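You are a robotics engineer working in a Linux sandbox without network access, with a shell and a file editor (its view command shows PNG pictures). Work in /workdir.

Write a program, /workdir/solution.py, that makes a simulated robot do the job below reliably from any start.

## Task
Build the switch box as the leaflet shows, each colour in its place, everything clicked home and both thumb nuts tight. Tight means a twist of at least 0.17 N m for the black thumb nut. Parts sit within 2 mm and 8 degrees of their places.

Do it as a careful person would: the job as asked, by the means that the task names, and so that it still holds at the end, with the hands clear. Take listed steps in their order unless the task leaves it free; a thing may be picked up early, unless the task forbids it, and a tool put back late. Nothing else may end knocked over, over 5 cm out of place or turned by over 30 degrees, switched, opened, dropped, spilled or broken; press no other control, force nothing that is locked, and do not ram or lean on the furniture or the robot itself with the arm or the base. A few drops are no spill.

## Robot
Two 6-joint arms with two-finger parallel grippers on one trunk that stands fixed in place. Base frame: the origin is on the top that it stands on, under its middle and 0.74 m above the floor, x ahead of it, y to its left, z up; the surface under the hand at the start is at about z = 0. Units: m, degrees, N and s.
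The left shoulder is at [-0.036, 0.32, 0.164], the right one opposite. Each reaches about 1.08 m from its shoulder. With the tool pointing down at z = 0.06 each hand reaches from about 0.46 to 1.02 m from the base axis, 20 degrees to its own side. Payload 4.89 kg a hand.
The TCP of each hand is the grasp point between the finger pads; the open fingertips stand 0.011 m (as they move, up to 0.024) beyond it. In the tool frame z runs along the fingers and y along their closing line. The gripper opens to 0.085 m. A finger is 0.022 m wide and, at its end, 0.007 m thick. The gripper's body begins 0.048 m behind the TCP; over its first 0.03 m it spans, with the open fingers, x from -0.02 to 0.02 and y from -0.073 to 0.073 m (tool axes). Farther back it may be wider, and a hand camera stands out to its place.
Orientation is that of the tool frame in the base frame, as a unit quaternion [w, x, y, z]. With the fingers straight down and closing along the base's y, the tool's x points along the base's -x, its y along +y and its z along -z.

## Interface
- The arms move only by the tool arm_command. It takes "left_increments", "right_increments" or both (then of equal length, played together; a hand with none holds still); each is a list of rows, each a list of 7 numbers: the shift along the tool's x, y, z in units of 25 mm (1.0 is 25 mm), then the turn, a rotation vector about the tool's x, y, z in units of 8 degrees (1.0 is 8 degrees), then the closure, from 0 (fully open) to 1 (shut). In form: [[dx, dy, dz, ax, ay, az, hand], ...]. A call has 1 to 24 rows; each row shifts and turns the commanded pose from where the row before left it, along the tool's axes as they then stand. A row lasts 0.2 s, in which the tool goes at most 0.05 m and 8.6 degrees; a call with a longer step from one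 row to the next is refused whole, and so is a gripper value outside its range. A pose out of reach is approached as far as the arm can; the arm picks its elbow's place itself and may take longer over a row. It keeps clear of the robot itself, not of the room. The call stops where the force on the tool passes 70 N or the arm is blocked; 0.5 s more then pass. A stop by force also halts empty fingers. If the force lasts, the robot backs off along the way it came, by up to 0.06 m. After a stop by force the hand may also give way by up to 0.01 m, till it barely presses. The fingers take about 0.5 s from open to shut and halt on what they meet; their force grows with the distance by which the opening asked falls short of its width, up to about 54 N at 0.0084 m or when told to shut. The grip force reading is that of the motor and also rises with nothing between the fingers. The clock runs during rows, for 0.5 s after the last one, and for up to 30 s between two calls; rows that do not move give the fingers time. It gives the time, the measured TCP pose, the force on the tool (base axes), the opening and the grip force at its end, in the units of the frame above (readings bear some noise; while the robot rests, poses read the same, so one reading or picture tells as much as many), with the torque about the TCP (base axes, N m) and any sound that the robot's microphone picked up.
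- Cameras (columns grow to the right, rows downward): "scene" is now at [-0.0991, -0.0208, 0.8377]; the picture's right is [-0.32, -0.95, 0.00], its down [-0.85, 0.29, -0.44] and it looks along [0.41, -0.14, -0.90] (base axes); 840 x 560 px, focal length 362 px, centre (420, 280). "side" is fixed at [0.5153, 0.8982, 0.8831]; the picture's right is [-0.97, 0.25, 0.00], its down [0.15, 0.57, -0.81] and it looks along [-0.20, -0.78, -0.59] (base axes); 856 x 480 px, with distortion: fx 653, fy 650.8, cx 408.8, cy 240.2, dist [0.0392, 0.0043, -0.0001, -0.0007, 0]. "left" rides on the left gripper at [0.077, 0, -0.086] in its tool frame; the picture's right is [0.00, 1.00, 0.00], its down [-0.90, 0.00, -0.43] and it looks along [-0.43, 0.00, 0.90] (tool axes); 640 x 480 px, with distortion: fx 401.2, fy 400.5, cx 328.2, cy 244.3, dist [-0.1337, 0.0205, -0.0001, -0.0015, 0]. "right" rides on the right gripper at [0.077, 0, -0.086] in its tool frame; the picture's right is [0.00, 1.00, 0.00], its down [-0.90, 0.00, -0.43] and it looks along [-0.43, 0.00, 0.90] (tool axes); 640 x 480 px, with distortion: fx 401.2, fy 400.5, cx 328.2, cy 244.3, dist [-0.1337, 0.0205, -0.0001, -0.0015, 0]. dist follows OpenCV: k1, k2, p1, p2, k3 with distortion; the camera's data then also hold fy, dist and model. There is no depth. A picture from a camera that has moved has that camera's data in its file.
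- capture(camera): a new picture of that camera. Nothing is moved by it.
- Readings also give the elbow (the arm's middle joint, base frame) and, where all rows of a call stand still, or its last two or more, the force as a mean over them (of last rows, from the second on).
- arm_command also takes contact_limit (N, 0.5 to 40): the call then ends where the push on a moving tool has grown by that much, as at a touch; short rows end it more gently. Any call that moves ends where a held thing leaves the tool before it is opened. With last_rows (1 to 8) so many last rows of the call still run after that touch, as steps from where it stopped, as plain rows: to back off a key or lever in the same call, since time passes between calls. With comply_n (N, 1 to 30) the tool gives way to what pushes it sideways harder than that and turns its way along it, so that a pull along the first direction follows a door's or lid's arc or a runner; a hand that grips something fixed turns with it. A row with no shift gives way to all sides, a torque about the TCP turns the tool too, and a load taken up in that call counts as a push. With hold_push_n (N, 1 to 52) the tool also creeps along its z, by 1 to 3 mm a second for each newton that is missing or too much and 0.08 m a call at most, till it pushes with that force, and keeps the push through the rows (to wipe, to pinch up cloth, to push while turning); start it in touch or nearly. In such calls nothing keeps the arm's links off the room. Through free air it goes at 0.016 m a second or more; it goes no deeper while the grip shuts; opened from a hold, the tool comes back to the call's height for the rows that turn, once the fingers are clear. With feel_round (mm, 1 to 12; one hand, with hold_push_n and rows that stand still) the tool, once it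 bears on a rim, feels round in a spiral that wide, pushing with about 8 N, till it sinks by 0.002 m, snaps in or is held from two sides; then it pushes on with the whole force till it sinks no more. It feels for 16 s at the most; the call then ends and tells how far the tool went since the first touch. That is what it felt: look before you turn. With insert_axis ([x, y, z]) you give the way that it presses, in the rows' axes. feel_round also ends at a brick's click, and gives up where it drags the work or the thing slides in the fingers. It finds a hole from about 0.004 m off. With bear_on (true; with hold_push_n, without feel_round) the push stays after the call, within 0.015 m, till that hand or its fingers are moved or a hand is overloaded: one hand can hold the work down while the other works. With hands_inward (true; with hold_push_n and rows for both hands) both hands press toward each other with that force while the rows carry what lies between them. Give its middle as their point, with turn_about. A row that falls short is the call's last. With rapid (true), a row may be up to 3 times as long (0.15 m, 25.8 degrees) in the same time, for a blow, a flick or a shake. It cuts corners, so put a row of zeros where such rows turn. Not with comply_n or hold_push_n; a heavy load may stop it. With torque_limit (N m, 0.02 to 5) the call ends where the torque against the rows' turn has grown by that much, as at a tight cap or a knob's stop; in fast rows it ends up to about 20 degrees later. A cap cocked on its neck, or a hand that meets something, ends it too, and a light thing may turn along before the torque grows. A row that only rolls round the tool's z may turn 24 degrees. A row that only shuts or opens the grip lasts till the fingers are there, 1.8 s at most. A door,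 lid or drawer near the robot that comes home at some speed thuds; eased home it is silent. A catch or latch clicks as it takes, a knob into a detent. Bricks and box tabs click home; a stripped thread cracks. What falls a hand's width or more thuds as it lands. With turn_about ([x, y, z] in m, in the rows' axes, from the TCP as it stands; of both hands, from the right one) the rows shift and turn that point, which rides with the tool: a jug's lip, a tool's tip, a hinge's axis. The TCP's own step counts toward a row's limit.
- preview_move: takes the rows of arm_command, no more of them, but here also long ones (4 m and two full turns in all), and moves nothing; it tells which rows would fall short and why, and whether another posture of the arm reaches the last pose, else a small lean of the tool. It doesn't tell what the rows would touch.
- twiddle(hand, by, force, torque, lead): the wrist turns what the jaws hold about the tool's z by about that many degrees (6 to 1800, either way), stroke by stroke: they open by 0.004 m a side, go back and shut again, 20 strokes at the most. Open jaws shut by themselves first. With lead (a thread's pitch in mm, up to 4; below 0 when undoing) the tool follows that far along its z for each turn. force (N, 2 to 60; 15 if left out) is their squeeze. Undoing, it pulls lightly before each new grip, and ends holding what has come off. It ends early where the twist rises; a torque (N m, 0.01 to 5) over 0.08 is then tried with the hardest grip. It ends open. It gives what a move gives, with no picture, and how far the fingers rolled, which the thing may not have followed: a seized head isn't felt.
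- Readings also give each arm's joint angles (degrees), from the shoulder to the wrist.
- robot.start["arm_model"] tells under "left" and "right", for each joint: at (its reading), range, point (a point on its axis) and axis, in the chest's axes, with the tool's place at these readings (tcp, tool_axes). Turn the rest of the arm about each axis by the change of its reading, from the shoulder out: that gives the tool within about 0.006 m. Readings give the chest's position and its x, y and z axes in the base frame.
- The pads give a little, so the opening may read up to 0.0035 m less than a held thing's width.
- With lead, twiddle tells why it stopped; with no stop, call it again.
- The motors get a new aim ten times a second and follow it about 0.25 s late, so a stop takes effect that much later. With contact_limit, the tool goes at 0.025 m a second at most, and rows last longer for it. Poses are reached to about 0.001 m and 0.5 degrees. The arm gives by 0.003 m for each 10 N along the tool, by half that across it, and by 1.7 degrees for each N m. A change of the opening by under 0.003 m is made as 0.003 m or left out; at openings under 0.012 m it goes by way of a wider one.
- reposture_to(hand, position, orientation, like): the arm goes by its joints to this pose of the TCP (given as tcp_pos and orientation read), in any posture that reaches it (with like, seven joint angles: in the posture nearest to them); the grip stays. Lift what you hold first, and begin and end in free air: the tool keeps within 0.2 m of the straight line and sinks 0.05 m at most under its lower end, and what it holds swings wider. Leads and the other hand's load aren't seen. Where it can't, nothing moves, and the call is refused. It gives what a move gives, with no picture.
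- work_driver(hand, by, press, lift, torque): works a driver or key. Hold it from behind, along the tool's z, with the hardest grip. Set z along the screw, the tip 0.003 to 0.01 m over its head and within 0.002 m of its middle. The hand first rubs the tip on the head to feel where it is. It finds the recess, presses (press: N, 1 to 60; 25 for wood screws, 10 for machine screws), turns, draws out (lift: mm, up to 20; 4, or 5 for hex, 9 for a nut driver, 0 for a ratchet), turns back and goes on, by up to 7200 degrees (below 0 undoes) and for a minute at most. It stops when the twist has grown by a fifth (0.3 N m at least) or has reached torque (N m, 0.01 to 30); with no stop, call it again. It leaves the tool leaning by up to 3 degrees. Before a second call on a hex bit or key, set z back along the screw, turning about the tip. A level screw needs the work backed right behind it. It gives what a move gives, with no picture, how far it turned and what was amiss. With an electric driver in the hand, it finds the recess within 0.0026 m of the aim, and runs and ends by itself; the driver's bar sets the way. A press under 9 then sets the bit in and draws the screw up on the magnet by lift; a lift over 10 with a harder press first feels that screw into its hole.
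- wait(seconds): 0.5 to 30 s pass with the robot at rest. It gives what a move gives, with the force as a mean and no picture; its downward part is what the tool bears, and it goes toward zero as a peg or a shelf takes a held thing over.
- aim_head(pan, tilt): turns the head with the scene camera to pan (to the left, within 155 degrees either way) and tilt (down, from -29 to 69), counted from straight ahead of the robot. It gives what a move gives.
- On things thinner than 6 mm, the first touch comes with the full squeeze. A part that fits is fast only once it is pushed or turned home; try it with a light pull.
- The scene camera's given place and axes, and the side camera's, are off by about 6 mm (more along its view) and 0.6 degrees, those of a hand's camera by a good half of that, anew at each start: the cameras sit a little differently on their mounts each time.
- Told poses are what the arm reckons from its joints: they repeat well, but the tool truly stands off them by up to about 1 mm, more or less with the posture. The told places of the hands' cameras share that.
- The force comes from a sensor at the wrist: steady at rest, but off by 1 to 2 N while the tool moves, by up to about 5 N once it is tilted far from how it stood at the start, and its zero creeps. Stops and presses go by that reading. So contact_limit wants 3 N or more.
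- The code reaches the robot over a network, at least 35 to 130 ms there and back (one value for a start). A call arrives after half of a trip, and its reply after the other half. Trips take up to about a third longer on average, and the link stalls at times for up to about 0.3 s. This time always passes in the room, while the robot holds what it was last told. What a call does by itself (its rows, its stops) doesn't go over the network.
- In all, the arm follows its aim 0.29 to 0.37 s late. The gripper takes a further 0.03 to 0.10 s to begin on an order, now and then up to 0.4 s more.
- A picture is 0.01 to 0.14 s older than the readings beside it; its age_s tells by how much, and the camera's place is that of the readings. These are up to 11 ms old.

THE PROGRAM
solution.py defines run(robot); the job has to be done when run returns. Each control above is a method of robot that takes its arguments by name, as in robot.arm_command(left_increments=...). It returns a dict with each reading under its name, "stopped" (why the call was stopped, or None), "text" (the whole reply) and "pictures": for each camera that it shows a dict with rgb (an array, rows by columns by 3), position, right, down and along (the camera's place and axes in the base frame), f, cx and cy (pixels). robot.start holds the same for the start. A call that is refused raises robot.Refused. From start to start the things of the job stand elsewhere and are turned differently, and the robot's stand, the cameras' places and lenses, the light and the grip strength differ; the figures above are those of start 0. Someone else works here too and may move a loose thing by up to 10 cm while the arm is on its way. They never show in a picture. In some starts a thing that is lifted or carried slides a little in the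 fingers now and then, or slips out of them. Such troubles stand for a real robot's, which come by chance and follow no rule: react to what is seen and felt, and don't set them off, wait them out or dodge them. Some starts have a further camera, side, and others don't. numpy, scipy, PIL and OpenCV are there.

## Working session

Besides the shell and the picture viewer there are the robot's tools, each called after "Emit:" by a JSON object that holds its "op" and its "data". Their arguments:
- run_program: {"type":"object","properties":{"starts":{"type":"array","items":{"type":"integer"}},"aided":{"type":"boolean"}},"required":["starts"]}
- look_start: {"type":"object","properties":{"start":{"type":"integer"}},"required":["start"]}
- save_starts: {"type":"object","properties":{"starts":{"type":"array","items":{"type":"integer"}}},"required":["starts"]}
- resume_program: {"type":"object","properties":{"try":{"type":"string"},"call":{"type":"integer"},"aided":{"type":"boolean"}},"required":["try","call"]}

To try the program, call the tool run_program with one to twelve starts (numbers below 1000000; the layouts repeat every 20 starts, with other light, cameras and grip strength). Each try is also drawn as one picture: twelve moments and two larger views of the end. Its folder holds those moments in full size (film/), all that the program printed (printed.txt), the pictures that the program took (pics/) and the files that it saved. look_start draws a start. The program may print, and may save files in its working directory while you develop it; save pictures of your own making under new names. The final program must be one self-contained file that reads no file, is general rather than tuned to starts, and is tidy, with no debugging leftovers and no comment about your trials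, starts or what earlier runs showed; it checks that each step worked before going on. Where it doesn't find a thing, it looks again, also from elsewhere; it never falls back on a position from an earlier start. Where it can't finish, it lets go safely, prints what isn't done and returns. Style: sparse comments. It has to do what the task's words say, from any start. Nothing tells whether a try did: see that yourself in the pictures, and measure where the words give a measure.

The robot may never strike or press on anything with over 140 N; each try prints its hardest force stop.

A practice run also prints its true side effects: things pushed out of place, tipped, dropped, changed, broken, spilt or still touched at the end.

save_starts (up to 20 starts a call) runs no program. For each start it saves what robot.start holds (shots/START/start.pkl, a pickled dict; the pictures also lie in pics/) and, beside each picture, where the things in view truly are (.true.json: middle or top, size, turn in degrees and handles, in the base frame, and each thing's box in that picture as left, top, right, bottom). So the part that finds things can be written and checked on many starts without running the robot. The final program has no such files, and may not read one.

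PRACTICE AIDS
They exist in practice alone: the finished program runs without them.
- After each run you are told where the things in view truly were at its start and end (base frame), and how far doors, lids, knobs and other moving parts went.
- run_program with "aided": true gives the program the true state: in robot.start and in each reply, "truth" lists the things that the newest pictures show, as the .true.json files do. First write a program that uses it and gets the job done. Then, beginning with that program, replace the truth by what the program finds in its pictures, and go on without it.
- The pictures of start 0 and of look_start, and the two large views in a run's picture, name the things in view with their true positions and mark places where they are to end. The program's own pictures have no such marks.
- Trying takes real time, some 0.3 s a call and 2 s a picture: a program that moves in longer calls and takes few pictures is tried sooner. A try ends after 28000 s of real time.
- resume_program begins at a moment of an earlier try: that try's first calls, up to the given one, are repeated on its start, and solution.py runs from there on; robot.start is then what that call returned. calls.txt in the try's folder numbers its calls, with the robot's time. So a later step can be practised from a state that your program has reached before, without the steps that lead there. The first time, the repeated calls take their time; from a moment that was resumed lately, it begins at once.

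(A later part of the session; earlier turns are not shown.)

```bash
cd /workdir; cat src/e_find.py src/f_hand.py
```

```text
# ---------------------------------------------------------------- finding things

# Each material is a path through (red against green, yellow against blue, log brightness) from plain to glaring.
TINTS = {
    'mat': [(-0.52, -0.06, -0.55), (-0.46, -0.05, 0.1)],
    'dark': [(-0.35, -0.06, -1.3), (0, 0, -1.4), (0, 0, -0.15)],
    'black': [(-0.1, 0, -2.2), (0, 0, -1.1)],
    'hole': [(-0.45, -0.05, -0.5), (-0.35, -0.05, -1.4), (0, 0, -1.6), (0, 0, -0.6)],
    'steel': [(-0.1, 0, 0.0), (0, 0, 0.9)],
    'grey': [(-0.15, -0.02, -0.4), (0, 0, 0.1), (0, 0, 0.6)],
    'stud': [(-0.3, -0.03, -0.5), (0, 0, 0), (0, 0, 0.8)],
    'wine': [(0.4, 0.18, -0.9), (0.2, 0.1, -0.3), (0.06, 0.03, 0.5)],
    'brass': [(0.1, 0.4, -0.6), (0.27, 0.53, 0), (0.08, 0.25, 0.7)],
    'brown': [(0.3, 0.5, -0.7), (0.45, 0.6, -0.1), (0.15, 0.2, 0.45)],
    'red': [(0.8, 0.45, -0.8), (1.3, 0.7, -0.2), (0.35, 0.2, 0.35)],
    'yellow': [(0.05, 0.85, -0.5), (0.2, 1.08, 0.25), (0.08, 0.35, 0.65)],
    'blue': [(-0.45, -0.75, -0.8), (-0.35, -0.97, -0.1), (-0.08, -0.28, 0.45)],
    'green': [(-0.8, 0.15, -0.8), (-0.92, 0.24, -0.3), (-0.3, 0.1, 0.3)],
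}


def likeness(colours, material):
    """From 0 to 1, how well colours pass for a material."""
    r, g, b = np.moveaxis(colours, -1, 0)
    level = (r + g + b) / 3 + 0.1
    scale = np.array([0.1, 0.06 if material in ('mat', 'green') else 0.09, 0.25], np.float32)
    tint = np.stack([(r - g) / level, ((r + g) / 2 - b) / level, np.log(np.maximum(level, 0.05))], -1) / scale
    path = np.array(TINTS[material], np.float32) / scale
    gaps = []
    for a, c in zip(path, path[1:]):
        off = tint - a
        off -= np.clip(off @ (c - a) / dot(c - a, c - a), 0, 1)[..., None] * (c - a)
        gaps.append(np.einsum('...i,...i', off, off))
    return np.exp(-0.5 * np.min(gaps, 0))


def resemblance(sights, T):
    """How well the colours under a shape's faces suit their materials, from 0 to 1."""
    scores = {}
    for view, shape, parent, screens in sights:
        eye = apply(inv(parent @ T), view.eye)
        across = axes(X + 0.37 * Y, shape.middle - eye)[:, :2]
        points = shape.middle + (np.mgrid[-1:1:36j, -1:1:36j].reshape(2, -1).T * shape.radius) @ across.T
        faces = shape.cast(eye, points - eye)
        points, faces = points[faces >= 0], faces[faces >= 0]
        rays = points - eye
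        depth = (shape.offsets[faces] - shape.normals[faces] @ eye) / dot(shape.normals[faces], rays)
        points = apply(parent @ T, eye + depth[:, None] * rays)
        shown = view.shows(points, screens)
        for material in set(shape.materials[faces[shown]]):
            pixels = view.project(points[shown & (shape.materials[faces] == material)])
            scores.setdefault(material, []).extend(likeness(view.sample(view.colour, pixels[None])[0], material))
    weights = [len(values) ** 0.5 for values in scores.values()]
    return float(np.exp(np.average([np.log(np.mean(v) + 0.02) for v in scores.values()], weights=weights))) if scores else 0.0


def edge_field(image, faint):
    """Two channels that give the direction of edges and are near 1 in size wherever one is clear."""
    image = cv2.GaussianBlur(image, (0, 0), 0.6).reshape(*image.shape[:2], -1)
    gx, gy = np.gradient(image, axis=(0, 1))
    size = (gx * gx + gy * gy).sum(-1) + faint ** 2
    return [(gx * gx - gy * gy).sum(-1) / size, (2 * gx * gy).sum(-1) / size]


class Chart:
    """A patch of the bench from straight above, put together from the steepest views."""

    def __init__(self, views, low, high, pitch, height):
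        self.low, self.pitch = np.array(low, float), pitch
        self.size = [fft.next_fast_len(int(n), True) for n in (np.array(high) - low) / pitch]
        grid = self.low + pitch * np.moveaxis(np.indices(self.size), 0, -1)
        self.points = np.dstack([grid, height(grid) if callable(height) else np.full(self.size, height)])
        total, weight, self.clear = 0, 1e-12, np.zeros(self.size, np.float32)
        for view in views:
            shown = view.shows(self.points[::3, ::3]).astype(np.float32)
            shown = cv2.resize(cv2.erode(shown, np.ones((3, 3))), None, fx=3, fy=3)[:self.size[0], :self.size[1]]
            if shown.any():
                colour = view.sample(view.colour, view.project(self.points))
                w = shown ** 4 * (unit(view.eye - self.points)[..., 2] ** 60 + 1e-7)
                total, weight = total + w[..., None] * colour, weight + w
                self.clear = np.maximum(self.clear, shown * likeness(colour, 'mat'))
        self.colour = (total / weight[..., None] if np.ndim(weight) else np.zeros((*self.size, 3))).astype(np.float32)
        self.seen = np.broadcast_to(weight > 1e-9, self.size)
        self.edges = [fft.rfft2(e * self.seen) for e in edge_field(self.colour, 0.025 + 0.04 * self.colour.mean(-1))]
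        self.spectrum = functools.cache(lambda material: fft.rfft2(likeness(self.colour, material) * self.seen))

    def correlate(self, spectra, layers):
        return fft.irfft2(sum(s * fft.rfft2(np.float32(layer), self.size).conj() for s, layer in zip(spectra, layers)), self.size)

    def match(self, shape, stance, yaws, count, where=True):
        """The best places for a shape in this stance: score, x, y and turn about the vertical."""
        n = int(shape.radius / self.pitch) + 3
        grid = np.moveaxis(np.mgrid[-3 * n - 1:3 * n + 2, -3 * n - 1:3 * n + 2], 0, -1).reshape(-1, 2) * self.pitch / 3
        faces = shape.cast(shape.middle + np.c_[grid, np.ones(len(grid))] @ stance, np.tile(-stance[2], (len(grid), 1)))
        names = shape.materials[faces].reshape(6 * n + 3, -1)
        materials = [m for m in sorted(set(names.flat)) if m]
        weights = np.array([(names == m).sum() for m in materials]) ** 0.4
        best, turns = np.full(self.size, -99, np.float32), np.zeros(self.size)
        for yaw in yaws:
            spin = cv2.getRotationMatrix2D((3 * n + 1, 3 * n + 1), float(yaw), 1)
            masks = [cv2.resize(cv2.warpAffine(np.float32(names == m), spin, names.shape), (2 * n + 1,) * 2, interpolation=cv2.INTER_AREA)
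                     for m in materials]
            field = edge_field(np.dstack(masks), 0.2)
            score = np.log(np.maximum(self.correlate(self.edges, field) / np.hypot(*field).sum(), 0.02))
            for m, mask, weight in zip(materials, masks, weights / weights.sum()):
                score += 1.5 * weight * np.log(abs(self.correlate([self.spectrum(m)], [mask / mask.sum()])) + 0.05)
            score = np.roll(score, (n, n), (0, 1))
            turns[score > best] = yaw
            best = np.maximum(best, score)
        peaks = np.argwhere((best == ndimage.maximum_filter(best, max(3, n // 2))) & self.seen & where)
        peaks = peaks[np.argsort(-best[tuple(peaks.T)])[:count]]
        return [(np.exp(best[i, j]), *self.points[i, j, :2], turns[i, j]) for i, j in peaks]


class Thing:
    """Something to find: its shape, the ways it may lie, and where it is."""

    def __init__(self, name, shape, stances):
        self.name, self.kind, self.shape, self.stances = name, name.split()[-1], shape, stances
        self.T = None
        self.merit = 0.0

    @property
    def centre(self):
        return apply(self.T, self.shape.middle)

    def resting(self, R, x, y, floor):
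        T = frame(R, np.array([x, y, 0]) - R @ self.shape.middle)
        return moved(T, (floor - apply(T, self.shape.points)[:, 2].min()) * Z)


def best_views(views, shape, T, count):
    """The views that show most of a thing, and most steeply."""
    corners = apply(T, shape.boxes.corners().reshape(-1, 3))
    rated = []
    for view in views:
        way = view.eye - corners.mean(0)
        rated.append(view.shows(corners).mean() ** 3 * unit(way)[2] ** 2 / norm(way))
    return [(views[k], shape, np.eye(4), None) for k in np.argsort(rated)[::-1][:count] if rated[k] > 0.15 * max(rated)]


def refine(views, shape, T, spread, count=3, reaches=(2.5, 1.5, 1, 1)):
    """Fit a rough pose; returns its merit and the pose."""
    sights = best_views(views, shape, T, count)
    if not sights:
        return 0.0, T
    wide = int(2 + 0.4 * spread[0] * 2.2 / norm(sights[0][0].eye - T[:3, 3]))
    T, share = fit(sights, T, spread, wide, 0.8, reaches)
    return share * resemblance(sights, T), T


def find_large(thing, views, height, yaws, pattern=None, low=(0, -0.7), high=(0.7, 0.7)):
    chart = Chart(views, low, high, 0.004, height)
    found = [refine(views, thing.shape, flat(x, y, yaw + half) @ frame(p=-(pattern or thing.shape).middle * [1, 1, 0]), (6, 6, 1, 0.2, 0.2, 3))
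             for _, x, y, yaw in chart.match(pattern or thing.shape, np.eye(3), yaws, 3) for half in ((0, 180) if len(yaws) > 30 else (0,))]
    return max(found, key=lambda f: f[0], default=(0.0, None))


def on_tray(tray, points, margin=0.0):
    if tray.T is None:
        return np.zeros(np.shape(points)[:-1], bool)
    local = (np.asarray(points)[..., :2] - tray.T[:2, 3]) @ tray.T[:2, :2]
    return (abs(local) < TRAY.size[:2] / 2 + margin).all(-1)


def guesses(thing, tray, R, x, y):
    """The ways a part may rest at this spot, each with how far it may be off."""
    level, loose = (2.5, 2.5, 0.5, 1, 1, 8), (2.5, 2.5, 3, 7, 7, 8)
    spot = np.array([x, y, 0])
    if on_tray(tray, spot, 0.003):
        yield thing.resting(R, x, y, FOAM * MM), level
        if R[2, 2] > 0.9 and thing.kind in ('fuse', 'rocker', 'relay'):
            yield thing.resting(R, x, y, (FOAM - 6.5) * MM), (2.5, 2.5, 2, 3, 3, 8)
    if not on_tray(tray, spot, -0.003):
        yield thing.resting(R, x, y, 0), level
        if on_tray(tray, spot, thing.shape.radius):
            local = apply(inv(tray.T), spot) * [1, 1, 0]
            away = tray.T[:3, :3] @ (local - np.clip(local, 0.003 - TRAY.size / 2, TRAY.size / 2 - 0.003) * [1, 1, 0])
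            for lean in (15, 30):
                yield thing.resting(turn(cross(Z, away), lean) @ R, x, y, 0), loose


def candidates(thing, views, chart, tray, where, count):
    """Fitted poses of a part, the best first."""
    spots = [(score * weight, weight, turn(Z, yaw) @ stance, x, y) for stance, yaws, weight in thing.stances
             for score, x, y, yaw in chart.match(thing.shape, stance, yaws, count, where)]
    spots.sort(key=lambda spot: -spot[0])
    found = []
    for score, weight, R, x, y in spots[:count]:
        if score > 0.3 * spots[0][0]:
            for T, spread in guesses(thing, tray, R, x, y):
                merit, T = refine(views, thing.shape, T, spread)
                found.append((merit * weight * (1 if spread[3] < 5 else 0.93), T))
    return sorted(found, key=lambda f: -f[0])


def make_parts():
    full, half = range(0, 360, 15), range(0, 180, 15)
    up, over = np.eye(3), turn(X, 180)
    flanks = [(turn(X, 88), full, 0.8), (turn(X, -88), full, 0.8)]
    return ([Thing(f'{c} fuse', fuse(c), [(turn(Y, -87), full, 1), (up, half, 0.9), flanks[0]]) for c in FUSE_X]
            + [Thing('relay', RELAY, [(turn(X, 90), full, 1), (turn(X, -90), full, 0.97), (turn(Y, 90), full, 0.8),
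                                      (turn(Y, -90), full, 0.8), (over, full, 0.8), (up, half, 0.7)])]
            + [Thing(f'{k} nut', NUT, [(up, [0], 1), (over, [0], 0.97), (turn(X, 90), full, 0.8)]) for k in ('first', 'second')]
            + [Thing('meter', METER, [(up, range(0, 360, 10), 1), (over, half, 0.7), *flanks])]
            + [Thing(f'{c} rocker', rocker(c), [(turn(Y, -84), full, 1), (turn(Y, 84), full, 0.97), (up, full, 0.9), *flanks]) for c in PANEL_X]
            + [Thing(f'{c} lamp', lamp(c), [(turn(Y, -84), full, 1), (up, [0], 0.8)]) for c in PANEL_X])


def share_out(found, taken):
    """Give each part its best candidate that no better one has claimed."""
    poses = {}
    for merit, T, thing in sorted(found, key=lambda f: -f[0]):
        boxes = thing.shape.boxes.at(T)
        if thing not in poses and boxes.gaps(taken).min() > -0.0035:
            poses[thing] = merit, T
            taken = taken + boxes
    return poses


# ---------------------------------------------------------------- moving

class Hand:
    """One arm: its commanded pose, its grip and its camera."""

    def __init__(self, cell, name):
        start = cell.robot.start
        model = start['arm_model'][name]
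        self.cell, self.name = cell, name
        self.linkage = Linkage(model, np.array(start['chest position']))
        self.aim = self.pose
        self.opening = min(self.width, 0.085)
        self.load = None
        self.mount = MOUNT

    def read(self, what):
        return np.array(self.cell.last[f'{self.name}_{what}'], float)

    @property
    def pose(self):
        return frame(Rotation.from_quat(np.roll(self.read('orientation'), -1)).as_matrix(), self.read('tcp_pos'))

    @property
    def width(self):
        return float(self.read('grip_width'))

    @property
    def force(self):
        return self.read('wrist_force')

    @property
    def joints(self):
        return self.read('joint angles')[[0, 1, 3, 4, 5, 6]]

    @property
    def other(self):
        return next(hand for hand in self.cell.hands if hand is not self)

    def body(self, width=None):
        own = gripper(self.width if width is None else width)
        return own + self.load.shape.boxes.at(self.load.grip) if self.load else own

    def follow(self, poses, **options):
        """Play one row for each pose; returns why it was stopped, if it was."""
        closure = float(np.clip(1 - self.opening / 0.085, 0, 1))
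        for first in range(0, len(poses), 24):
            rows = []
            for T in poses[first:first + 24]:
                rows.append(increment(self.aim, T) + [closure])
                self.aim = T
            stopped = self.cell.call('arm_command', **{self.name + '_increments': rows}, **options)
            if stopped or 'hold_push_n' in options:
                self.aim = frame(self.aim[:3, :3], self.pose[:3, 3]) if angle(self.aim[:3, :3], self.pose[:3, :3]) < 1 else self.pose
                return stopped
        return None

    def line(self, T, step=0.04, rest=0, **options):
        return self.follow(between(self.aim, T, step) + [T] * rest, **options)

    def rest(self, rows=2, **options):
        return self.follow([self.aim] * rows, **options)

    def grip(self, opening):
        self.opening = opening
        self.rest(1)
        return self.width

    def resync(self):
        """In free air the measured pose has to be the commanded one; tells whether it was."""
        now = self.pose
        if norm(now[:3, 3] - self.aim[:3, 3]) < 0.002 and angle(now[:3, :3], self.aim[:3, :3]) < 1.0:
            return True
        self.aim = now
        return False

    def picture(self):
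        shot = self.cell.robot.capture(camera=self.name)['pictures'][self.name]
        tool = camera_pose(shot) @ inv(MOUNT)
        view = View(shot, tool @ self.mount)
        view.tool, view.width, view.hand = tool, self.width, self.name
        return view

    def looking(self, target, distance, R, row=-0.2):
        """The tool pose with axes R whose camera sees the target from that distance."""
        sight = self.mount[:3, :3] @ unit([0, row, 1])
        return frame(R, target - R @ (self.mount[:3, 3] + distance * sight))


def increment(Ta, Tb):
    step = inv(Ta) @ Tb
    return [float(v) for v in (*step[:3, 3] / 0.025, *np.degrees(logm(step[:3, :3])) / 8)]


def between(Ta, Tb, step=0.04):
    spin = logm(Ta[:3, :3].T @ Tb[:3, :3])
    shift = Tb[:3, 3] - Ta[:3, 3]
    n = max(1, int(np.ceil(max(norm(shift) / step, np.degrees(norm(spin)) / 8) - 1e-6)))
    return [frame(Ta[:3, :3] @ expm(spin * k / n), Ta[:3, 3] + shift * k / n) for k in range(1, n + 1)]


def spread(corners, step):
    parts = [np.linspace(a, b, int(abs(b - a).max() / step) + 2) for a, b in zip(corners, corners[1:])]
    return np.concatenate(parts)


class Cell:
    """Both arms and what stands round them."""

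    def __init__(self, robot):
        self.robot, self.last = robot, robot.start
        self.hands = [Hand(self, 'left'), Hand(self, 'right')]
        self.furniture = Boxes.spans([[400, 700, -900, 900, 0, 145], [480, 700, -400, 500, 0, 270], [660, 900, -1500, 1500, 0, 1500]])
        self.things = []
        self.random = np.random.default_rng(1)

    def call(self, name, **arguments):
        self.last = getattr(self.robot, name)(**arguments)
        return self.last['stopped']

    def obstacles(self, skip=()):
        out = self.furniture
        for thing in self.things:
            if thing.T is not None and thing.grip is None and thing not in skip:
                out += thing.shape.boxes.at(thing.T)
        return out

    def arm_gap(self, hand, q, body, room):
        """Spare room of the links and of the hand against the robot's own parts, for each posture."""
        places, radii, link = hand.linkage.balls(q)
        boxes = body.at(hand.linkage.forward(q))
        gap = ((room + TABLE + MAST).distance(places[:, link > 2]) - radii[link > 2]).min(1) - 0.012
        gap = np.minimum(gap, boxes.gaps(MAST).reshape(len(q), -1).min(1) - 0.008)
        for near, far in ((link < 4, link > 5), (link == 5, link == 8)):
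            apart = norm(places[:, near, None] - places[:, None, far]) - radii[near, None] - radii[far]
            gap = np.minimum(gap, apart.min((1, 2)) - 0.008)
        T = hand.linkage.forward(q)
        local = np.einsum('nbi,nij->nbj', places[:, link < 6] - T[:, None, :3, 3], T[:, :3, :3])
        return np.minimum(gap, (body.distance(local) - radii[link < 6]).min(1) - 0.01)

    def mutual_gap(self, hand, q, body, still, still_body, hands=True):
        """Spare room against the other arm in the posture still."""
        places, radii, _ = hand.linkage.balls(q)
        theirs = hand.other.linkage.balls(still)[0]
        their_boxes = still_body.at(hand.other.linkage.forward(still))
        T = hand.linkage.forward(q)
        local = np.einsum('nbi,nij->nbj', theirs - T[:, None, :3, 3], T[:, :3, :3])
        gap = (norm(places[:, :, None] - theirs) - radii[:, None] - radii).min((1, 2)) - 0.025
        gap = np.minimum(gap, (their_boxes.distance(places) - radii).min(1) - 0.015)
        gap = np.minimum(gap, (body.distance(local) - radii).min(1) - 0.015)
        if hands:
            gap = np.minimum(gap, body.at(T).gaps(their_boxes).reshape(len(q), -1).min(1) - 0.012)
        return gap

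    def free(self, hand, q, body, room, still=None):
        """Spare room for travelling through these postures."""
        boxes = body.at(hand.linkage.forward(q))
        gap = np.minimum(boxes.gaps(room + TABLE).reshape(len(q), -1).min(1) - 0.012, self.arm_gap(hand, q, body, room))
        if still is not None:
            gap = np.minimum(gap, self.mutual_gap(hand, q, body, still, hand.other.body()))
        return gap

    def route(self, hand, goal, body, tries=60):
        """Postures that lead to the goal without coming nearer to anything than the ends are."""
        start, room, still = hand.joints, self.obstacles(), hand.other.joints
        ends = np.minimum(self.free(hand, np.array([start, goal]), body, room, still), 0) - 0.001

        def passable(corners):
            for step in (9, 2):
                q = spread(corners, step)
                fade = [np.clip(1.5 - abs(q - end).max(1) / 10, 0, 1) for end in (start, goal)]
                if (self.free(hand, q, body, room, still) < np.minimum(ends[0] * fade[0], ends[1] * fade[1])).any():
                    return False
            return True

        def raised(q, by):
            return hand.linkage.inverse(moved(hand.linkage.forward(q), by * Z))

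        options = [[], [raised((start + goal) / 2, 0.05)], [raised(start, 0.05), raised(goal, 0.05)],
                   [raised((start + goal) / 2, 0.15)], [raised(start, 0.12), raised(goal, 0.12)]]
        for k in range(tries):
            spots = [(start + goal) / 2] if k % 2 else [start, goal]
            vias = [q + self.random.normal(size=6) * [1, 1, 1, 1, 0.5, 1.5] * (10 + k / 3) - [0, 10, 0, 0, 0, 0] for q in spots]
            options.append([hand.linkage.inverse(hand.linkage.forward(q)) for q in vias])
        for vias in options:
            if np.isfinite(vias).all() and passable([start, *vias, goal]):
                return [*vias, goal]
        return None

    def drive(self, hand, corners, T=None, rest=0):
        """Follow a path of postures with rows of the longest allowed length."""
        path = hand.linkage.forward(spread([hand.joints, *corners], 0.25))
        if T is not None:
            path = np.r_[path, [T]]
        rows, last = [], hand.aim
        for before, now in zip(path, path[1:]):
            if norm(now[:3, 3] - last[:3, 3]) > 0.048 or angle(now[:3, :3], last[:3, :3]) > 8.4:
                rows.append(before)
                last = before
        stopped = hand.follow(rows + [path[-1]] * (1 + rest))
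        return hand.resync() and not stopped

    def step_aside(self, hand, postures, body, far=False):
        """Move this arm out of the way of the other one's postures."""
        start = hand.joints
        spots = [np.array([swing, lean, bend, lean + bend, 90, np.clip(start[5], -150, 150)])
                 for swing in (-70, -45, -20, 5, 30) for lean, bend in ((-12, 104), (-35, 108), (-55, 100))]
        spots.sort(key=lambda q: norm((q - start) * [1.5, 1.5, 1, 0.5, 0.3, 0]))
        for need in (0.12, 0.05, 0.01, -0.005)[0 if far else 1:]:
            for q in spots:
                if self.mutual_gap(hand.other, postures, body, q, hand.body(), False).min() > need:
                    corners = self.route(hand, q, hand.body(), 20)
                    if corners:
                        return self.drive(hand, corners)
        return False

    def travel(self, hand, T, opening=None, then=(), rest=0, together=False):
        """Go to T by a clear way; the other arm also makes room for the poses that come then."""
        postures = hand.linkage.inverse(np.array([T, *then]))
        if not np.isfinite(postures).all():
            raise Trouble('out of reach')
        body = hand.body() if opening is None else hand.body() + gripper(opening)
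        other = hand.other
        if not together and self.mutual_gap(hand, postures, body, other.joints, other.body()).min() < 0.005:
            self.step_aside(other, postures, body)
        for attempt in range(3):
            corners = self.route(hand, postures[0], body, 60 if attempt or together else 6)
            if corners:
                hand.opening = hand.opening if opening is None else opening
                if self.drive(hand, corners, T, rest) or norm(hand.pose[:3, 3] - T[:3, 3]) < 0.004 and not hand.line(T):
                    return
            if not together:
                self.step_aside(other, spread([hand.joints, postures[0]], 8), body, far=attempt > 0)
        raise Trouble('no clear way')
```

```bash
cd /workdir; cat dev/data.py dev/t_find.py dev/t_large.py dev/survey0.py dev/close0.py; cat dev/last.sh dev/mont.py
```

```text
import pickle,glob,cv2,numpy as np,sys
def src(*names):
    g={}
    for n in names: exec(compile(open(f'/workdir/src/{n}.py').read(),f'/workdir/src/{n}.py','exec'),g)
    return g
def load(layout):
    d=glob.glob(f'/workdir/runs/01[67]_start{20+layout}')[0] if isinstance(layout,int) else '/workdir/runs/'+layout
    L=pickle.load(open(d+'/log.pkl','rb'))
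    for v in L['views']: v['rgb']=cv2.imdecode(v['rgb'],cv2.IMREAD_COLOR)
    return L
def sheet(ims,cols,path,scale=1):
    ims=[cv2.resize(i,None,fx=scale,fy=scale,interpolation=cv2.INTER_AREA if scale<1 else cv2.INTER_CUBIC) if scale!=1 else i for i in ims]
    ims=[i if i.ndim==3 else np.dstack([i]*3) for i in ims]
    H=max(i.shape[0] for i in ims);W=max(i.shape[1] for i in ims)
    ims=[cv2.copyMakeBorder(i,0,H-i.shape[0],0,W-i.shape[1],0) for i in ims]
    while len(ims)%cols: ims.append(np.zeros_like(ims[0]))
    cv2.imwrite(path,np.vstack([np.hstack(ims[i:i+cols]) for i in range(0,len(ims),cols)])[...,::-1])
def draw(g,view,shape,T,screens=None,box=None,scale=4,gain=None,pad=12):
    pts,nrm,worth=g['outline'](view,shape,T,screens); px=view.project(g['apply'](T,pts))
    allp=view.project(g['apply'](T,shape.points))
    if box is None:
        c=(allp.min(0)+allp.max(0))/2; r=np.ptp(allp,axis=0).max()/2+pad; box=(*(c-r),*(c+r))
    elif np.isscalar(box):
        c=(allp.min(0)+allp.max(0))/2; box=(*(c-box),*(c+box))
    x0,y0,x1,y1=[int(round(b)) for b in box]
    M=np.array([[scale,0,-x0*scale],[0,scale,-y0*scale]],float)
    im=cv2.warpAffine(view.rgb,M,(int((x1-x0)*scale),int((y1-y0)*scale)),flags=cv2.INTER_CUBIC)
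    im=np.clip(im*(gain or 130/np.percentile(view.rgb[...,1],50)),0,255).astype(np.uint8)
    for p,w in zip(px,worth):
        q=((p-[x0,y0])*scale*16).astype(int); cv2.circle(im,tuple(int(a) for a in q),14,(255,0,255) if w>.5 else (255,255,0),-1,cv2.LINE_AA,4)
    return im
def calibrated(g,s):
    """views of a layout with pad-calibrated mounts (cached)"""
    import os
    L=load(s); G=type('G',(),g); f=f'/workdir/tmp/mount{s}.pkl'
    M0=g['frame'](g['axes'](g['cross']([-0.4307,0,0.9025],g['Y']),[-0.4307,0,0.9025]),(0.0769,0,-0.0858))
    if os.path.exists(f): mounts=pickle.load(open(f,'rb'))
    else:
        mounts={}
        for h in ('left','right'):
            sights=[]
            for p in L['views']:
                if p['hand']==h and p['tag']=='survey':
                    w=p['width']; t=g['tip'](w)*1000; hh=w*500
                    sights.append((g['View'](p,M0),g['pads'](w),np.eye(4),g['gripper'](w)[4:].grown(-.002)+g['Boxes'].spans([[-13,8,k*(hh+.6),k*(hh+20),t-50,t-36] for k in(-1,1)])))
            if not sights: continue
            T,q=g['fit'](sights,np.eye(4),(2.5,2.5,3.5,.35,.35,.35),28,reaches=(3,2.5,2,1.5,1,1,1)); mounts[h]=g['inv'](T)@M0; mounts[h+'q']=q; mounts[h+'T']=T
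        pickle.dump(mounts,open(f,'wb'))
    views=[]
    for p in L['views']:
        tool=g['camera_pose'](p)@g['inv'](M0)
        v=g['View'](p,tool@mounts[p['hand']]); v.tool,v.width,v.hand,v.tag,v.p=tool,p['width'],p['hand'],p['tag'],p
        v.screens=g['gripper'](p['width']).at(tool).grown(.001); views.append(v)
    st=L['start']; link={h:g['Linkage'](st['arm_model'][h],np.array(st['chest position'])) for h in('left','right')}
    for h in link:
        if h not in mounts: continue
        mat=g['mat_colour']([v for v in views if v.hand==h and v.tag=='survey']); o='left' if h=='right' else 'right'
        for v in views:
            if v.hand!=h: continue
            v.mat=mat
            for k,q,n in((h,v.p['q'],6),(o,v.p['oq'],9)):
                c,r,l=link[k].balls(q); v.screens+=g['Boxes'](c[l<n],np.tile(np.eye(3),((l<n).sum(),1,1)),np.repeat(r[l<n,None]*.85,3,1))
            v.screens+=g['gripper'](v.p['ow']).at(link[o].forward(v.p['oq']))+g['MAST'][3:]
    return L,views,mounts
def true_of(L,name): return [t for t in L['truth'] if t['name']==name]
def truth_pose(g,t):
    """shape and rough pose from a truth entry (lying parts and upright ones)"""
    G=type('G',(),{k:staticmethod(v) if callable(v) else v for k,v in g.items() if not k.startswith('__')})
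    n=t['name']; c=np.array(t['centre']); col=n.split()[0]
    if 'fuse' in n: sh=G.fuse(col)
    elif 'rocker' in n: sh=G.rocker(col)
    elif 'lamp' in n: sh=G.lamp(col)
    elif 'relay' in n: sh=G.RELAY
    elif 'nut' in n: sh=G.NUT
    elif 'volt' in n: sh=G.METER
    elif 'chassis' in n: sh=G.CHASSIS
    elif 'cover' in n: sh=G.COVER
    else: return None,None
    if 'relay' in n: R=G.turn(G.Z,t['yaw'])@G.turn(G.X,t['tilt'])
    else: R=G.turn(G.Z,t['yaw'])@G.turn(G.Y,-t['tilt'])
    return sh,G.frame(R,c-R@sh.middle)
def tune(g,make,P,cases,steps,rounds=3,slack=.8,verbose=True):
    """cases: [views, T, spread, screens]; maximise the mean share over shape parameters"""
    def ev(P,store=False,reaches=(1,1),wide=0):
        sh=make(P); out=[]
        for c in cases:
            T,q=g['fit']([(v,sh,np.eye(4),None) for v in c[0]],c[1],c[2],wide,slack,reaches); out.append(q)
            if store: c[1]=T
        return np.mean(out)
    print('start',round(ev(P,True,(3,2,1.5,1,1)),3))
    for r in range(rounds):
        for k,d in steps.items():
            d=d*(1 if r<rounds-1 else .7)
            f=[ev({**P,k:P[k]+i*d}) for i in(-1,0,1)]; c=f[0]-2*f[1]+f[2]
            P[k]+=d*(np.clip((f[0]-f[2])/2/c,-1.5,1.5) if c<0 else np.sign(f[2]-f[0])*1.5); ev(P,True,(1,))
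        if verbose or r==rounds-1: print({k:round(float(v),2) for k,v in P.items()},round(ev(P,True),3),flush=True)
    return P
import sys,time; sys.path.insert(0,'dev')
from data import *
g=src('a_core','b_kin','c_shapes','d_view','e_find'); globals().update(g)
np.set_printoptions(suppress=True,precision=2,linewidth=160)
GT=pickle.load(open('tmp/gt.pkl','rb')); LG=pickle.load(open('tmp/large.pkl','rb')); ims=[]
for s in map(int,sys.argv[2:]):
    L,V,m=calibrated(g,s); V=[v for v in V if v.tag=='survey']; t0=time.time()
    tray=Thing('tray',TRAY,[]); q,tray.T=find_large(tray,V,.013,range(60,125,5),high=(.7,.3))
    big=CHASSIS.boxes.at(LG[s]['steel chassis'])+COVER.boxes.at(LG[s]['grey cover'])+LEAFLET.boxes.at(LG[s]['leaflet'])
    ch=Chart(V,(0,-.72),(.64,.42),.002,lambda p:np.where(on_tray(tray,p,.004),.028,.011))
    where=(cv2.blur(ch.clear,(31,31))>.3)|on_tray(tray,ch.points,.01)
    where&=big.distance(ch.points*[1,1,0]+.002*Z)>0.002
    parts=make_parts(); found=[]
    for p in parts:
        p.stances=[x for x in p.stances if x[2]>=.9]
        if p.name!='second nut': c=candidates(p,V,ch,tray,where,8 if p.kind in('nut','relay','meter') else 4)
        found+=[(q,T,p) for q,T in c]
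    poses=share_out(found,Boxes()); row=[]
    for p in parts:
        if p not in poses: row.append(p.name+' MISSING'); continue
        q,T=poses[p]; c=apply(T,p.shape.middle)
        gt=[x for x in GT[s] if p.kind in x[0] and (p.kind in('nut','relay','meter') or p.name.split()[0] in x[0])]
        rival=max([a for a,B,pp in found if pp is p and all(norm(apply(B,p.shape.middle)-apply(poses[o][1],o.shape.middle))>.012 for o in poses if o.name==p.name or o.kind==p.kind=='nut')],default=0)
        d=a=0
        if gt:
            G=min(gt,key=lambda x:norm(apply(x[1],p.shape.middle)-c))[1]; d=norm(apply(G,p.shape.middle)-c)*1000
            a=angle(G[:3,:3],T[:3,:3]) if p.kind in("relay","rocker") else np.degrees(np.arccos(np.clip(G[:3,2]@T[:3,2],-1,1)))
        if d>2.5 or a>7 or q<.25 or rival>.7*q:
            row.append('%s q%.2f r%.2f d%.1f a%.0f'%(p.name,q,rival,d,a)); im=draw(g,best_views(V,p.shape,T,1)[0][0],p.shape,T,scale=3,box=33); cv2.putText(im,'%d %s'%(s,p.name),(2,12),0,.45,(255,255,255),1); ims.append(im)
    print(s,'tray %.2f'%tray.T[1,3],'med %.2f'%np.median([v[0] for v in poses.values()]),'t %.0f'%(time.time()-t0),'; '.join(row),flush=True)
if ims: sheet(ims,9,sys.argv[1])
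import sys,time; sys.path.insert(0,'dev')
from data import *
g=src('a_core','b_kin','c_shapes','d_view','e_find'); globals().update(g)
np.set_printoptions(suppress=True,precision=2,linewidth=160)
ims=[]; out={}
for s in range(20):
    L,V,m=calibrated(g,s); V=[v for v in V if v.tag=='survey']; t0=time.time(); row=[]; out[s]={}
    for name,sh,h,yaws,pat in(('steel chassis',CHASSIS,.008,range(0,180,5),None),('grey cover',COVER,.056,range(0,180,5),None),('tray',TRAY,.013,range(60,125,5),None),('leaflet',LEAFLET,0,range(-12,13,3),Shape([('grey',block(0,60,-210,210,0,1))]))):
        q,T=find_large(Thing(name,sh,[]),V,h,yaws,pat); tr=true_of(L,name); out[s][name]=T
        row.append('%s %.2f '%(name[-5:],q)+(str(np.r_[T[:3,3]*1000-np.array(tr[0]['centre'])*[1000,1000,0],(heading(T)-tr[0]['yaw']+180)%360-180].round(1)) if tr else str(np.r_[T[:2,3]*1000,heading(T)].round(0))))
        if s in(0,13) and not tr: ims.append(draw(g,best_views(V,sh,T,1)[0][0],sh,T,box=(0,0,640,480) if name=='leaflet' else 120,scale=1.2 if name=='leaflet' else 2.4))
    print(s,*row,round(time.time()-t0,1),flush=True)
sheet(ims,2,'tmp/m.png'); pickle.dump(out,open('tmp/large.pkl','wb'))

import pickle,time
def tilted(yaw,pitch=0,roll=0): return turn(Z,yaw)@turn(X,roll)@turn(Y,pitch)@DOWN
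def run(robot):
    cell=Cell(robot); LOG=[]; t0=time.time(); truth={}
    def shot(hand,tag):
        r=robot.capture(camera=hand.name); p=dict(r['pictures'][hand.name]); p['rgb']=cv2.imencode('.png',p['rgb'])[1]
        p.update(tag=tag,hand=hand.name,width=hand.width,pose=hand.pose,q=hand.joints,oq=hand.other.joints,ow=hand.other.width); LOG.append(p)
        for t in r.get('truth') or []: truth[t['name'],tuple(t['centre'])]=t
    for hand in cell.hands:
        p=hand.aim[:3,3]; hand.line(frame(hand.aim[:3,:3],(min(p[0],.52),p[1],max(p[2],.33))))
    plan={'left':[(.42,.12,0,8,.43,.085),(.36,.38,40,5,.42,.05),(.18,.25,90,8,.40,.02),(.16,.05,105,10,.38,.085),(.36,-.08,-80,8,.42,.085),(.16,-.15,-100,10,.38,.085),(.25,-.36,-90,5,.42,.085)],
          'right':[(.35,-.58,-70,5,.43,.085),(.47,-.38,-10,8,.44,.05),(.47,-.12,0,8,.44,.085),(.22,-.25,-80,10,.40,.085),(.15,-.08,-105,10,.38,.02),(.33,.05,80,8,.42,.085)]}
    for hand in cell.hands:
        for x,y,yaw,pitch,d,w in plan[hand.name]:
            T=hand.looking(np.array([x,y,0]),d,tilted(yaw,pitch),-.15)
            try: cell.travel(hand,T,w,rest=1)
            except Trouble as e: print('trouble',hand.name,x,y,e,T[:3,3],cell.last['stopped']); continue
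            shot(hand,'survey')
    cell.furniture=Boxes.spans([[470, 700, -900, 900, 0, 100], [520, 700, -400, 500, 0, 200], [680, 900, -1500, 1500, 0, 1500]])
    for t in list(truth.values()):
        c=np.array(t['centre'])
        if t['size'][0]<.1 and c[0]<.42 and (c[2]>.012 or t['tilt'] not in (0,84,87,90) ):
            hand=cell.hands[int(np.linalg.norm(c[:2]-[.06,-.42])>.36)]
            for yaw in (-60,0,60):
                try: cell.travel(hand,hand.looking(c,.21,tilted(yaw,0),-.2),.085,rest=1); shot(hand,t['name'])
                except Trouble as e: pass
    pickle.dump(dict(views=LOG,truth=list(truth.values()),start={k:v for k,v in robot.start.items() if k!='truth'}),open('log.pkl','wb'))

import pickle
def tilted(yaw,pitch=0,roll=0): return turn(Z,yaw)@turn(X,roll)@turn(Y,pitch)@DOWN
def run(robot):
    cell=Cell(robot); LOG=[]; truth={}
    def shot(hand,tag):
        r=robot.capture(camera=hand.name); p=dict(r['pictures'][hand.name]); p['rgb']=cv2.imencode('.png',p['rgb'])[1]
        p.update(tag=tag,hand=hand.name,width=hand.width,pose=hand.pose,aim=hand.aim,q=hand.joints,oq=hand.other.joints,ow=hand.other.width); LOG.append(p)
        for t in r.get('truth') or []: truth[t['name'],tuple(t['centre'])]=t
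    for hand in cell.hands:
        p=hand.aim[:3,3]; hand.line(frame(hand.aim[:3,:3],(min(p[0],.52),p[1],max(p[2],.33))))
    hand=cell.hands[0]
    for x,y,yaw,pitch,d,w in [(.36,.38,40,5,.42,.05),(.18,.25,90,8,.40,.02),(.16,.05,105,10,.38,.085),(.36,-.08,-80,8,.42,.05)]:
        cell.travel(hand,hand.looking(np.array([x,y,0]),d,tilted(yaw,pitch),-.15),w,rest=1); shot(hand,'survey')
    cell.furniture=Boxes.spans([[500, 700, -900, 900, 0, 100], [540, 700, -400, 500, 0, 200], [680, 900, -1500, 1500, 0, 1500]])
    names={t['name']:t for t in truth.values()}
    for name,t in names.items():
        c=np.array(t['centre'])
        if 'chassis' in name: chassis=t
        if t['size'][0]>.1: d=.2
        elif abs(c[1]+.05)>.3 or c[0]<.17 or c[0]>.45: continue
        else: d=.165
        for yaw,pitch,roll in ((0,20,0),(70,0,0),(-70,0,0),(0,-5,0),(100,-8,0),(-100,-8,0)):
            try: cell.travel(hand,hand.looking(c,d,tilted(yaw,pitch,roll),-.15),.085,rest=2); shot(hand,name)
            except Trouble as e: pass
    c=np.array(chassis['centre'])*[1,1,0]; T0=hand.looking(c,.23,tilted(chassis['yaw']+90 if abs(chassis['yaw']+90)<100 else chassis['yaw']-90,10),-.2); cell.travel(hand,T0,.085)
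    rnd=np.random.default_rng(0)
    for k in range(30):
        if k%5!=4: hand.line(moved(T0,rnd.normal(size=3)*(.004 if k<15 else .0007)),rest=2)
        else: hand.rest(2)
        shot(hand,'noise')
    pickle.dump(dict(views=LOG,truth=list(truth.values()),start={k:v for k,v in robot.start.items() if k!='truth'}),open('log.pkl','wb'))
#!/bin/bash
# montage of the pictures of the newest run: last.sh cols scale [crop]
R=$(ls -d /workdir/runs/* | tail -1)
python3 /workdir/dev/mont.py /workdir/tmp/m.png $1 $2 $3 $(ls $R/pics/*.png | grep -v /000_)
import sys, cv2, numpy as np
# usage: mont.py out cols scale [flip] [crop=x0,y0,x1,y1] files...
a=sys.argv[1:]; out,cols,sc=a[0],int(a[1]),float(a[2]); fs=a[3:]
flip=False; crop=None
while fs[0]=='flip' or fs[0].startswith('crop='):
    if fs[0]=='flip': flip=True
    else: crop=[int(x) for x in fs[0][5:].split(',')]
    fs=fs[1:]
ims=[]
for f in fs:
    im=cv2.imread(f)
    if crop: im=im[crop[1]:crop[3],crop[0]:crop[2]]
    if flip: im=im[::-1,::-1]
    im=cv2.resize(im,None,fx=sc,fy=sc,interpolation=cv2.INTER_CUBIC if sc>1 else cv2.INTER_AREA)
    cv2.putText(im,f.split('/')[-1][:-4],(3,14),0,0.5,(255,0,255),1)
    ims.append(im)
H=max(i.shape[0] for i in ims);W=max(i.shape[1] for i in ims)
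ims=[cv2.copyMakeBorder(i,0,H-i.shape[0],0,W-i.shape[1],0) for i in ims]
while len(ims)%cols: ims.append(np.zeros_like(ims[0]))
cv2.imwrite(out,np.vstack([np.hstack(ims[i:i+cols]) for i in range(0,len(ims),cols)]))
```

View /workdir/start0/pics/000_scene.png

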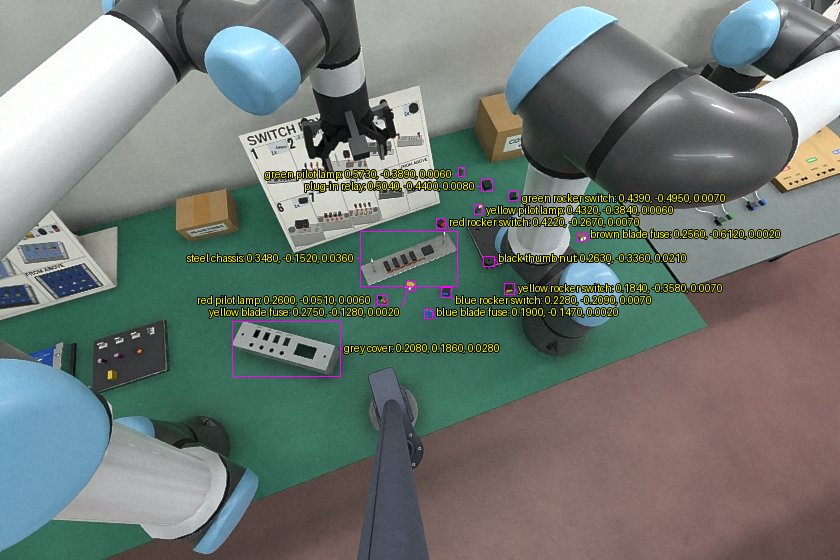

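View /workdir/start0/pics/000_side.png

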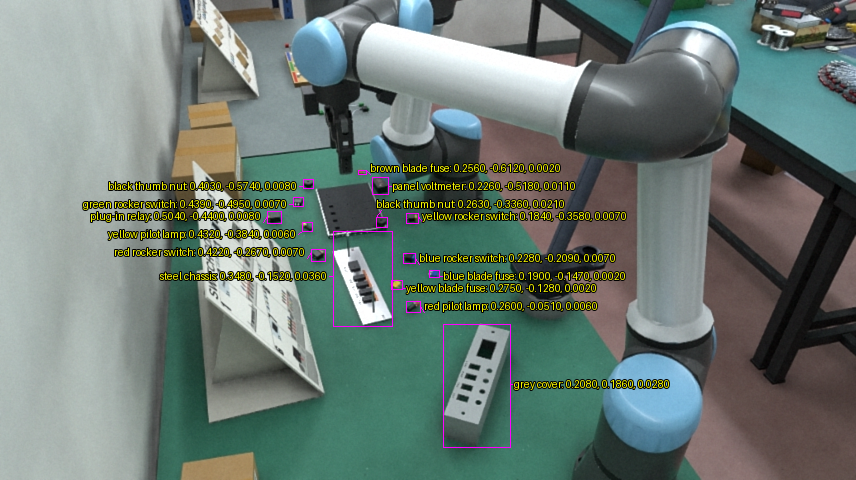

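```bash
cd /workdir; ls tmp runs; cat dev/exp1.py; cat dev/base1.py
```

```text
runs:
002_start14
003_start14
004_start14
005_start14
006_start14
007_start14
008_start14
009_start14
010_start14
011_start14
012_start14
013_start14
014_start14
015_start0
015_start13
015_start5
016_start20
016_start21
016_start22
016_start23
016_start24
016_start25
016_start26
016_start27
016_start28
016_start29
017_start30
017_start31
017_start32
017_start33
017_start34
017_start35
017_start36
017_start37
017_start38
017_start39
018_start22
018_start23

tmp:
a.png
b.png
col.pkl
gt.pkl
large.pkl
m.png
m1.png
m2.png
mont.py
mount0.pkl
mount018_start22.pkl
mount018_start23.pkl
mount1.pkl
mount10.pkl
mount11.pkl
mount12.pkl
mount13.pkl
mount14.pkl
mount15.pkl
mount16.pkl
mount17.pkl
mount18.pkl
mount19.pkl
mount2.pkl
mount3.pkl
mount4.pkl
mount5.pkl
mount6.pkl
mount7.pkl
mount8.pkl
mount9.pkl
o1
o2
scene_0.png
scene_12.png
scene_16.png
scene_4.png
scene_8.png
t.py
def frame(R,p):
    T=np.eye(4);T[:3,:3]=R;T[:3,3]=p;return T
inv=np.linalg.inv
def axes(y,z):
    z=unit(z);x=unit(np.cross(y,z));return np.c_[x,np.cross(z,x),z]
def truth(b,name):
    for t in b.last.get('truth') or []:
        if t['name']==name: return t
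def show(b,name):
    t=truth(b,name); print('   truth',name,t and (t['centre'],t['yaw'],t['tilt']))
def lying(t,mid,relay=False):
    a=np.radians(t['yaw']+(90 if relay else 0)); d=np.array([np.cos(a),np.sin(a),0]); tl=np.radians(90-t['tilt'])
    zp=-d*np.cos(tl)+Z*np.sin(tl)
    if relay: xp=np.cross(d,Z); R=np.c_[xp,np.cross(zp,xp),zp]
    else: R=axes(np.cross(zp,Z),zp)
    return frame(R,np.array(t['centre'])-zp*mid),d
def tool(a): 
    p,R=a.pose(); return frame(R,p)
def goto(a,T,back=0,**k): return a.move(T[:3,3]-T[:3,2]*back,T[:3,:3],**k)
def pick(b,A,T,d,edge,width,gap,squeeze=.006,side=None):
    x=-d if (side is None and d[0]>0) or side==1 else d
    R=np.c_[x,np.cross(-Z,x),-Z]
    p=T[:3,3]-d*(edge-.011); p[2]=tip(width)+gap
    A.move(p+[0,0,.12],R,w=width+.009); A.move(p+[0,0,.02],R)
    A.move(p,R,step=.007); print('pick err',A.err(),'grip',A.grip(width-squeeze),A.get('wrist_force'))
    held=inv(tool(A))@T
    A.move(p+[0,0,.12]); print('lifted',A.get('grip_width'),A.get('finger_force'))
    return held
def hand(b,A,B,held,tipz,width,parallel,squeeze=.009,H=np.array([.3,-.08,.16])):
    s=1 if B.h=='left' else -1
    zB=unit([0,-s,-1]); zA=unit([0,s,-1])
    # part orientation: head toward B, A's z toward zA
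    zp=-zB; za=held[:3,:3].T@Z
    Rp=axes(zA,zp)@axes(za,Z).T
    Tp=frame(Rp,H); TA=Tp@inv(held)
    yA=TA[:3,1]
    if parallel: RB=axes(np.cross(zB,zA),zB)
    else:
        RB=axes(np.cross(zB,yA),zB)
        if RB[0,0]>0: RB=RB@rot(Z,180)
    goto(B,frame(RB,H-zB*(tipz+tip(width))),.12,w=width+.01)
    goto(A,TA); A.cmd(A.still(2))
    Tp=tool(A)@held
    TB=frame(RB,Tp[:3,3]-zB*(tipz+tip(width)))
    goto(B,TB,.03); B.snap('pre'); A.snap('pre')
    goto(B,TB,step=.008); print('B err',B.err(),B.get('wrist_force'),A.get('wrist_force')); B.snap('at')
    print('B grip',B.grip(max(width-squeeze,0)),B.get('wrist_force'),A.get('wrist_force'))
    heldB=inv(tool(B))@tool(A)@held
    A.grip(A.get('grip_width')+.012); print('released',B.get('grip_width'),B.get('finger_force'),B.get('wrist_force'))
    A.move(A.p-A.R[:,2]*.06); B.snap('held')
    print('heldB',heldB[:3,3]*1000,heldB[:3,:3].round(3).tolist())
    return heldB
def tool_for(held,seat,flip=False):
    T=seat@frame(rot(Z,180*flip),[0,0,0])@inv(held); return T
CH=frame(rot(Z,-90),[.305,.14,0])
def seat(x,y,z): return CH@frame(np.eye(3),[x,y,z])
def report(b,B,tag,z0=0): print(tag,(B.pose()[0]*1000).round(1),B.get('wrist_force'),B.get('moment'),B.get('grip_width'),b.last['clock'],b.extra())
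def report(b,B,tag): print(tag,(B.pose()[0]*1000).round(1),B.get('wrist_force'),B.get('grip_width'),[e[:90] for e in b.extra() if not e.startswith('stopped')])
def chassis(b):
    t=truth(b,'steel chassis'); print('chassis',t['centre'],t['yaw'])
    return frame(rot(Z,t['yaw']),[*t['centre'][:2],0])
def steps(b,B,n,d,lim,tag):
    out=[]
    for k in range(n):
        B.move(B.p-[0,0,d]); f=B.get('wrist_force'); out.append(f"{B.pose()[0][2]*1000:.1f}:{f[2]:.0f}"+''.join(b.extra()))
        if f[2]>lim: break
    print(tag,' '.join(out)); B.p=B.p; return
def unload(b,B):
    p=B.pose()[0]; B.move([p[0],p[1],p[2]])
def insert(b,B,hb,loc,pin,name,push=25,flips=(0,1),spin=0,r=1.5,lim=28,hold=None):
    B.move([.33,.1,.2],down(0)); B.snap(); S=chassis(b)@frame(rot(Z,spin),loc)
    T=max((tool_for(hb,S,f) for f in flips),key=lambda T:-T[0,0]+.1*T[1,0])
    goto(B,T,.09); goto(B,T,pin+.004); B.snap('above'); print('home at',(T[:3,3]*1000).round(1)); report(b,B,'above')
    B.cmd(B.rows(T[:3,3]+[0,0,(hold or 0)],step=.001),contact_limit=3); report(b,B,'touch')
    B.cmd(B.still(3),hold_push_n=push,feel_round=r); report(b,B,'feel'); B.snap(); show(b,name)
    return T
def press(b,B,T,top,name,w=0.,lim=48):
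    B.grip(B.get('grip_width')+.005); B.move(B.p+[0,0,.03]); B.snap(); show(b,name)
    B.grip(w+.0015)
    B.cmd(B.rows([*B.p[:2],top+tip(0)-.002],step=.002),contact_limit=3); report(b,B,'ontop'); print('expect',(top+tip(0))*1000)
    steps(b,B,14,.002,lim,'press'); B.move(B.p+[0,0,.06]); B.snap(); show(b,name)
import numpy as np, cv2, pickle, os, sys, time
from scipy.spatial.transform import Rotation as Rot
np.set_printoptions(precision=4,suppress=True,linewidth=160)
def unit(v):
    v=np.asarray(v,float); return v/np.linalg.norm(v)
def quat_R(q): return Rot.from_quat([q[1],q[2],q[3],q[0]]).as_matrix()
def R_quat(R):
    q=Rot.from_matrix(R).as_quat(); return [q[3],q[0],q[1],q[2]]
def rot(axis,deg): return Rot.from_rotvec(unit(axis)*np.radians(deg)).as_matrix()
DOWN=np.diag([-1.,1,-1]); X,Y,Z=np.eye(3)
def down(yaw=0,pitch=0,roll=0):
    return rot(Z,yaw)@rot(X,roll)@rot(Y,-pitch)@DOWN
CAM=np.array([0.077,0,-0.086]); CAM_ALONG=unit([-0.43,0,0.903])
W_=[0,.0041,.0078,.0129,.0166,.0207,.0255,.0337,.0429,.057,.0851]
def closure(w): return float(np.clip(1-w/0.085,0,1))
def tip(w): return float(np.interp(w,[0,.013,.0207,.0255,.0337,.0429,.057,.085],[.0246,.0246,.0243,.024,.0234,.0223,.0199,.0111]))
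LOG=[]
class Arm:
    def __init__(s,bot,h):
        s.b=bot;s.h=h;s.p,s.R=s.pose();s.c=0.
    def pose(s):
        return np.array(s.b.last[s.h+'_tcp_pos']),quat_R(s.b.last[s.h+'_orientation'])
    def get(s,k): return s.b.last[s.h+'_'+k]
    def err(s,p=None,R=None):
        p1,R1=s.pose(); p=s.p if p is None else p; R=s.R if R is None else R
        return ((p1-p)*1000).round(2),np.degrees(Rot.from_matrix(R1@R.T).as_rotvec()).round(2)
    def rows(s,p1,R1=None,step=0.04,turn=7.5):
        p1=np.asarray(p1,float);R1=s.R if R1 is None else R1
        rv=Rot.from_matrix(s.R.T@R1).as_rotvec()
        n=max(1,int(np.ceil(max(np.linalg.norm(p1-s.p)/step,np.degrees(np.linalg.norm(rv))/turn)-1e-6)))
        out=[];R=s.R
        for i in range(n):
            d=R.T@(p1-s.p)/n
            out.append([*(d/0.025),*(np.degrees(rv)/n/8),s.c])
            R=R@Rot.from_rotvec(rv/n).as_matrix()
        s.p,s.R=p1.copy(),R1.copy()
        return [[float(x) for x in r] for r in out]
    def still(s,n=1): return [[0.]*6+[s.c]]*n
    def cmd(s,rows,**kw):
        for i in range(0,len(rows),24):
            s.b.last=s.b.r.arm_command(**{s.h+'_increments':rows[i:i+24]},**kw)
            if s.b.last['stopped']:
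                print('STOP',s.b.last['stopped'][:110]); s.p=s.pose()[0]; break
        if 'hold_push_n' in kw: s.p=s.pose()[0]
        return s.b.last
    def move(s,p,R=None,w=None,step=0.04,turn=7.5,**kw):
        if w is not None: s.c=closure(w)
        return s.cmd(s.rows(p,R,step,turn),**kw)
    def grip(s,w):
        s.c=closure(w); s.cmd(s.still(1)); return s.get('grip_width'),s.get('finger_force')
    def look(s,target,dist,R):
        s.cmd(s.rows(np.asarray(target)-R@(CAM_ALONG*dist+CAM),R)+s.still(2)); return s.snap()
    def snap(s,tag=''):
        r=s.b.r.capture(camera=s.h); d=dict(r['pictures'][s.h]); d.update(hand=s.h,tag=tag,tcp=s.pose(),width=s.get('grip_width'),truth=r.get('truth'))
        LOG.append(d); return d
class Bot:
    def __init__(s,robot):
        s.r=robot; s.last=robot.start; s.L=Arm(s,'left'); s.R=Arm(s,'right')
    def extra(s):
        return [l for l in s.last['text'].split('\n') if not l.startswith(('left_','right_','chest','head','clock','left joints','right joints'))]
def save(): pickle.dump(LOG,open('log.pkl','wb'))
```

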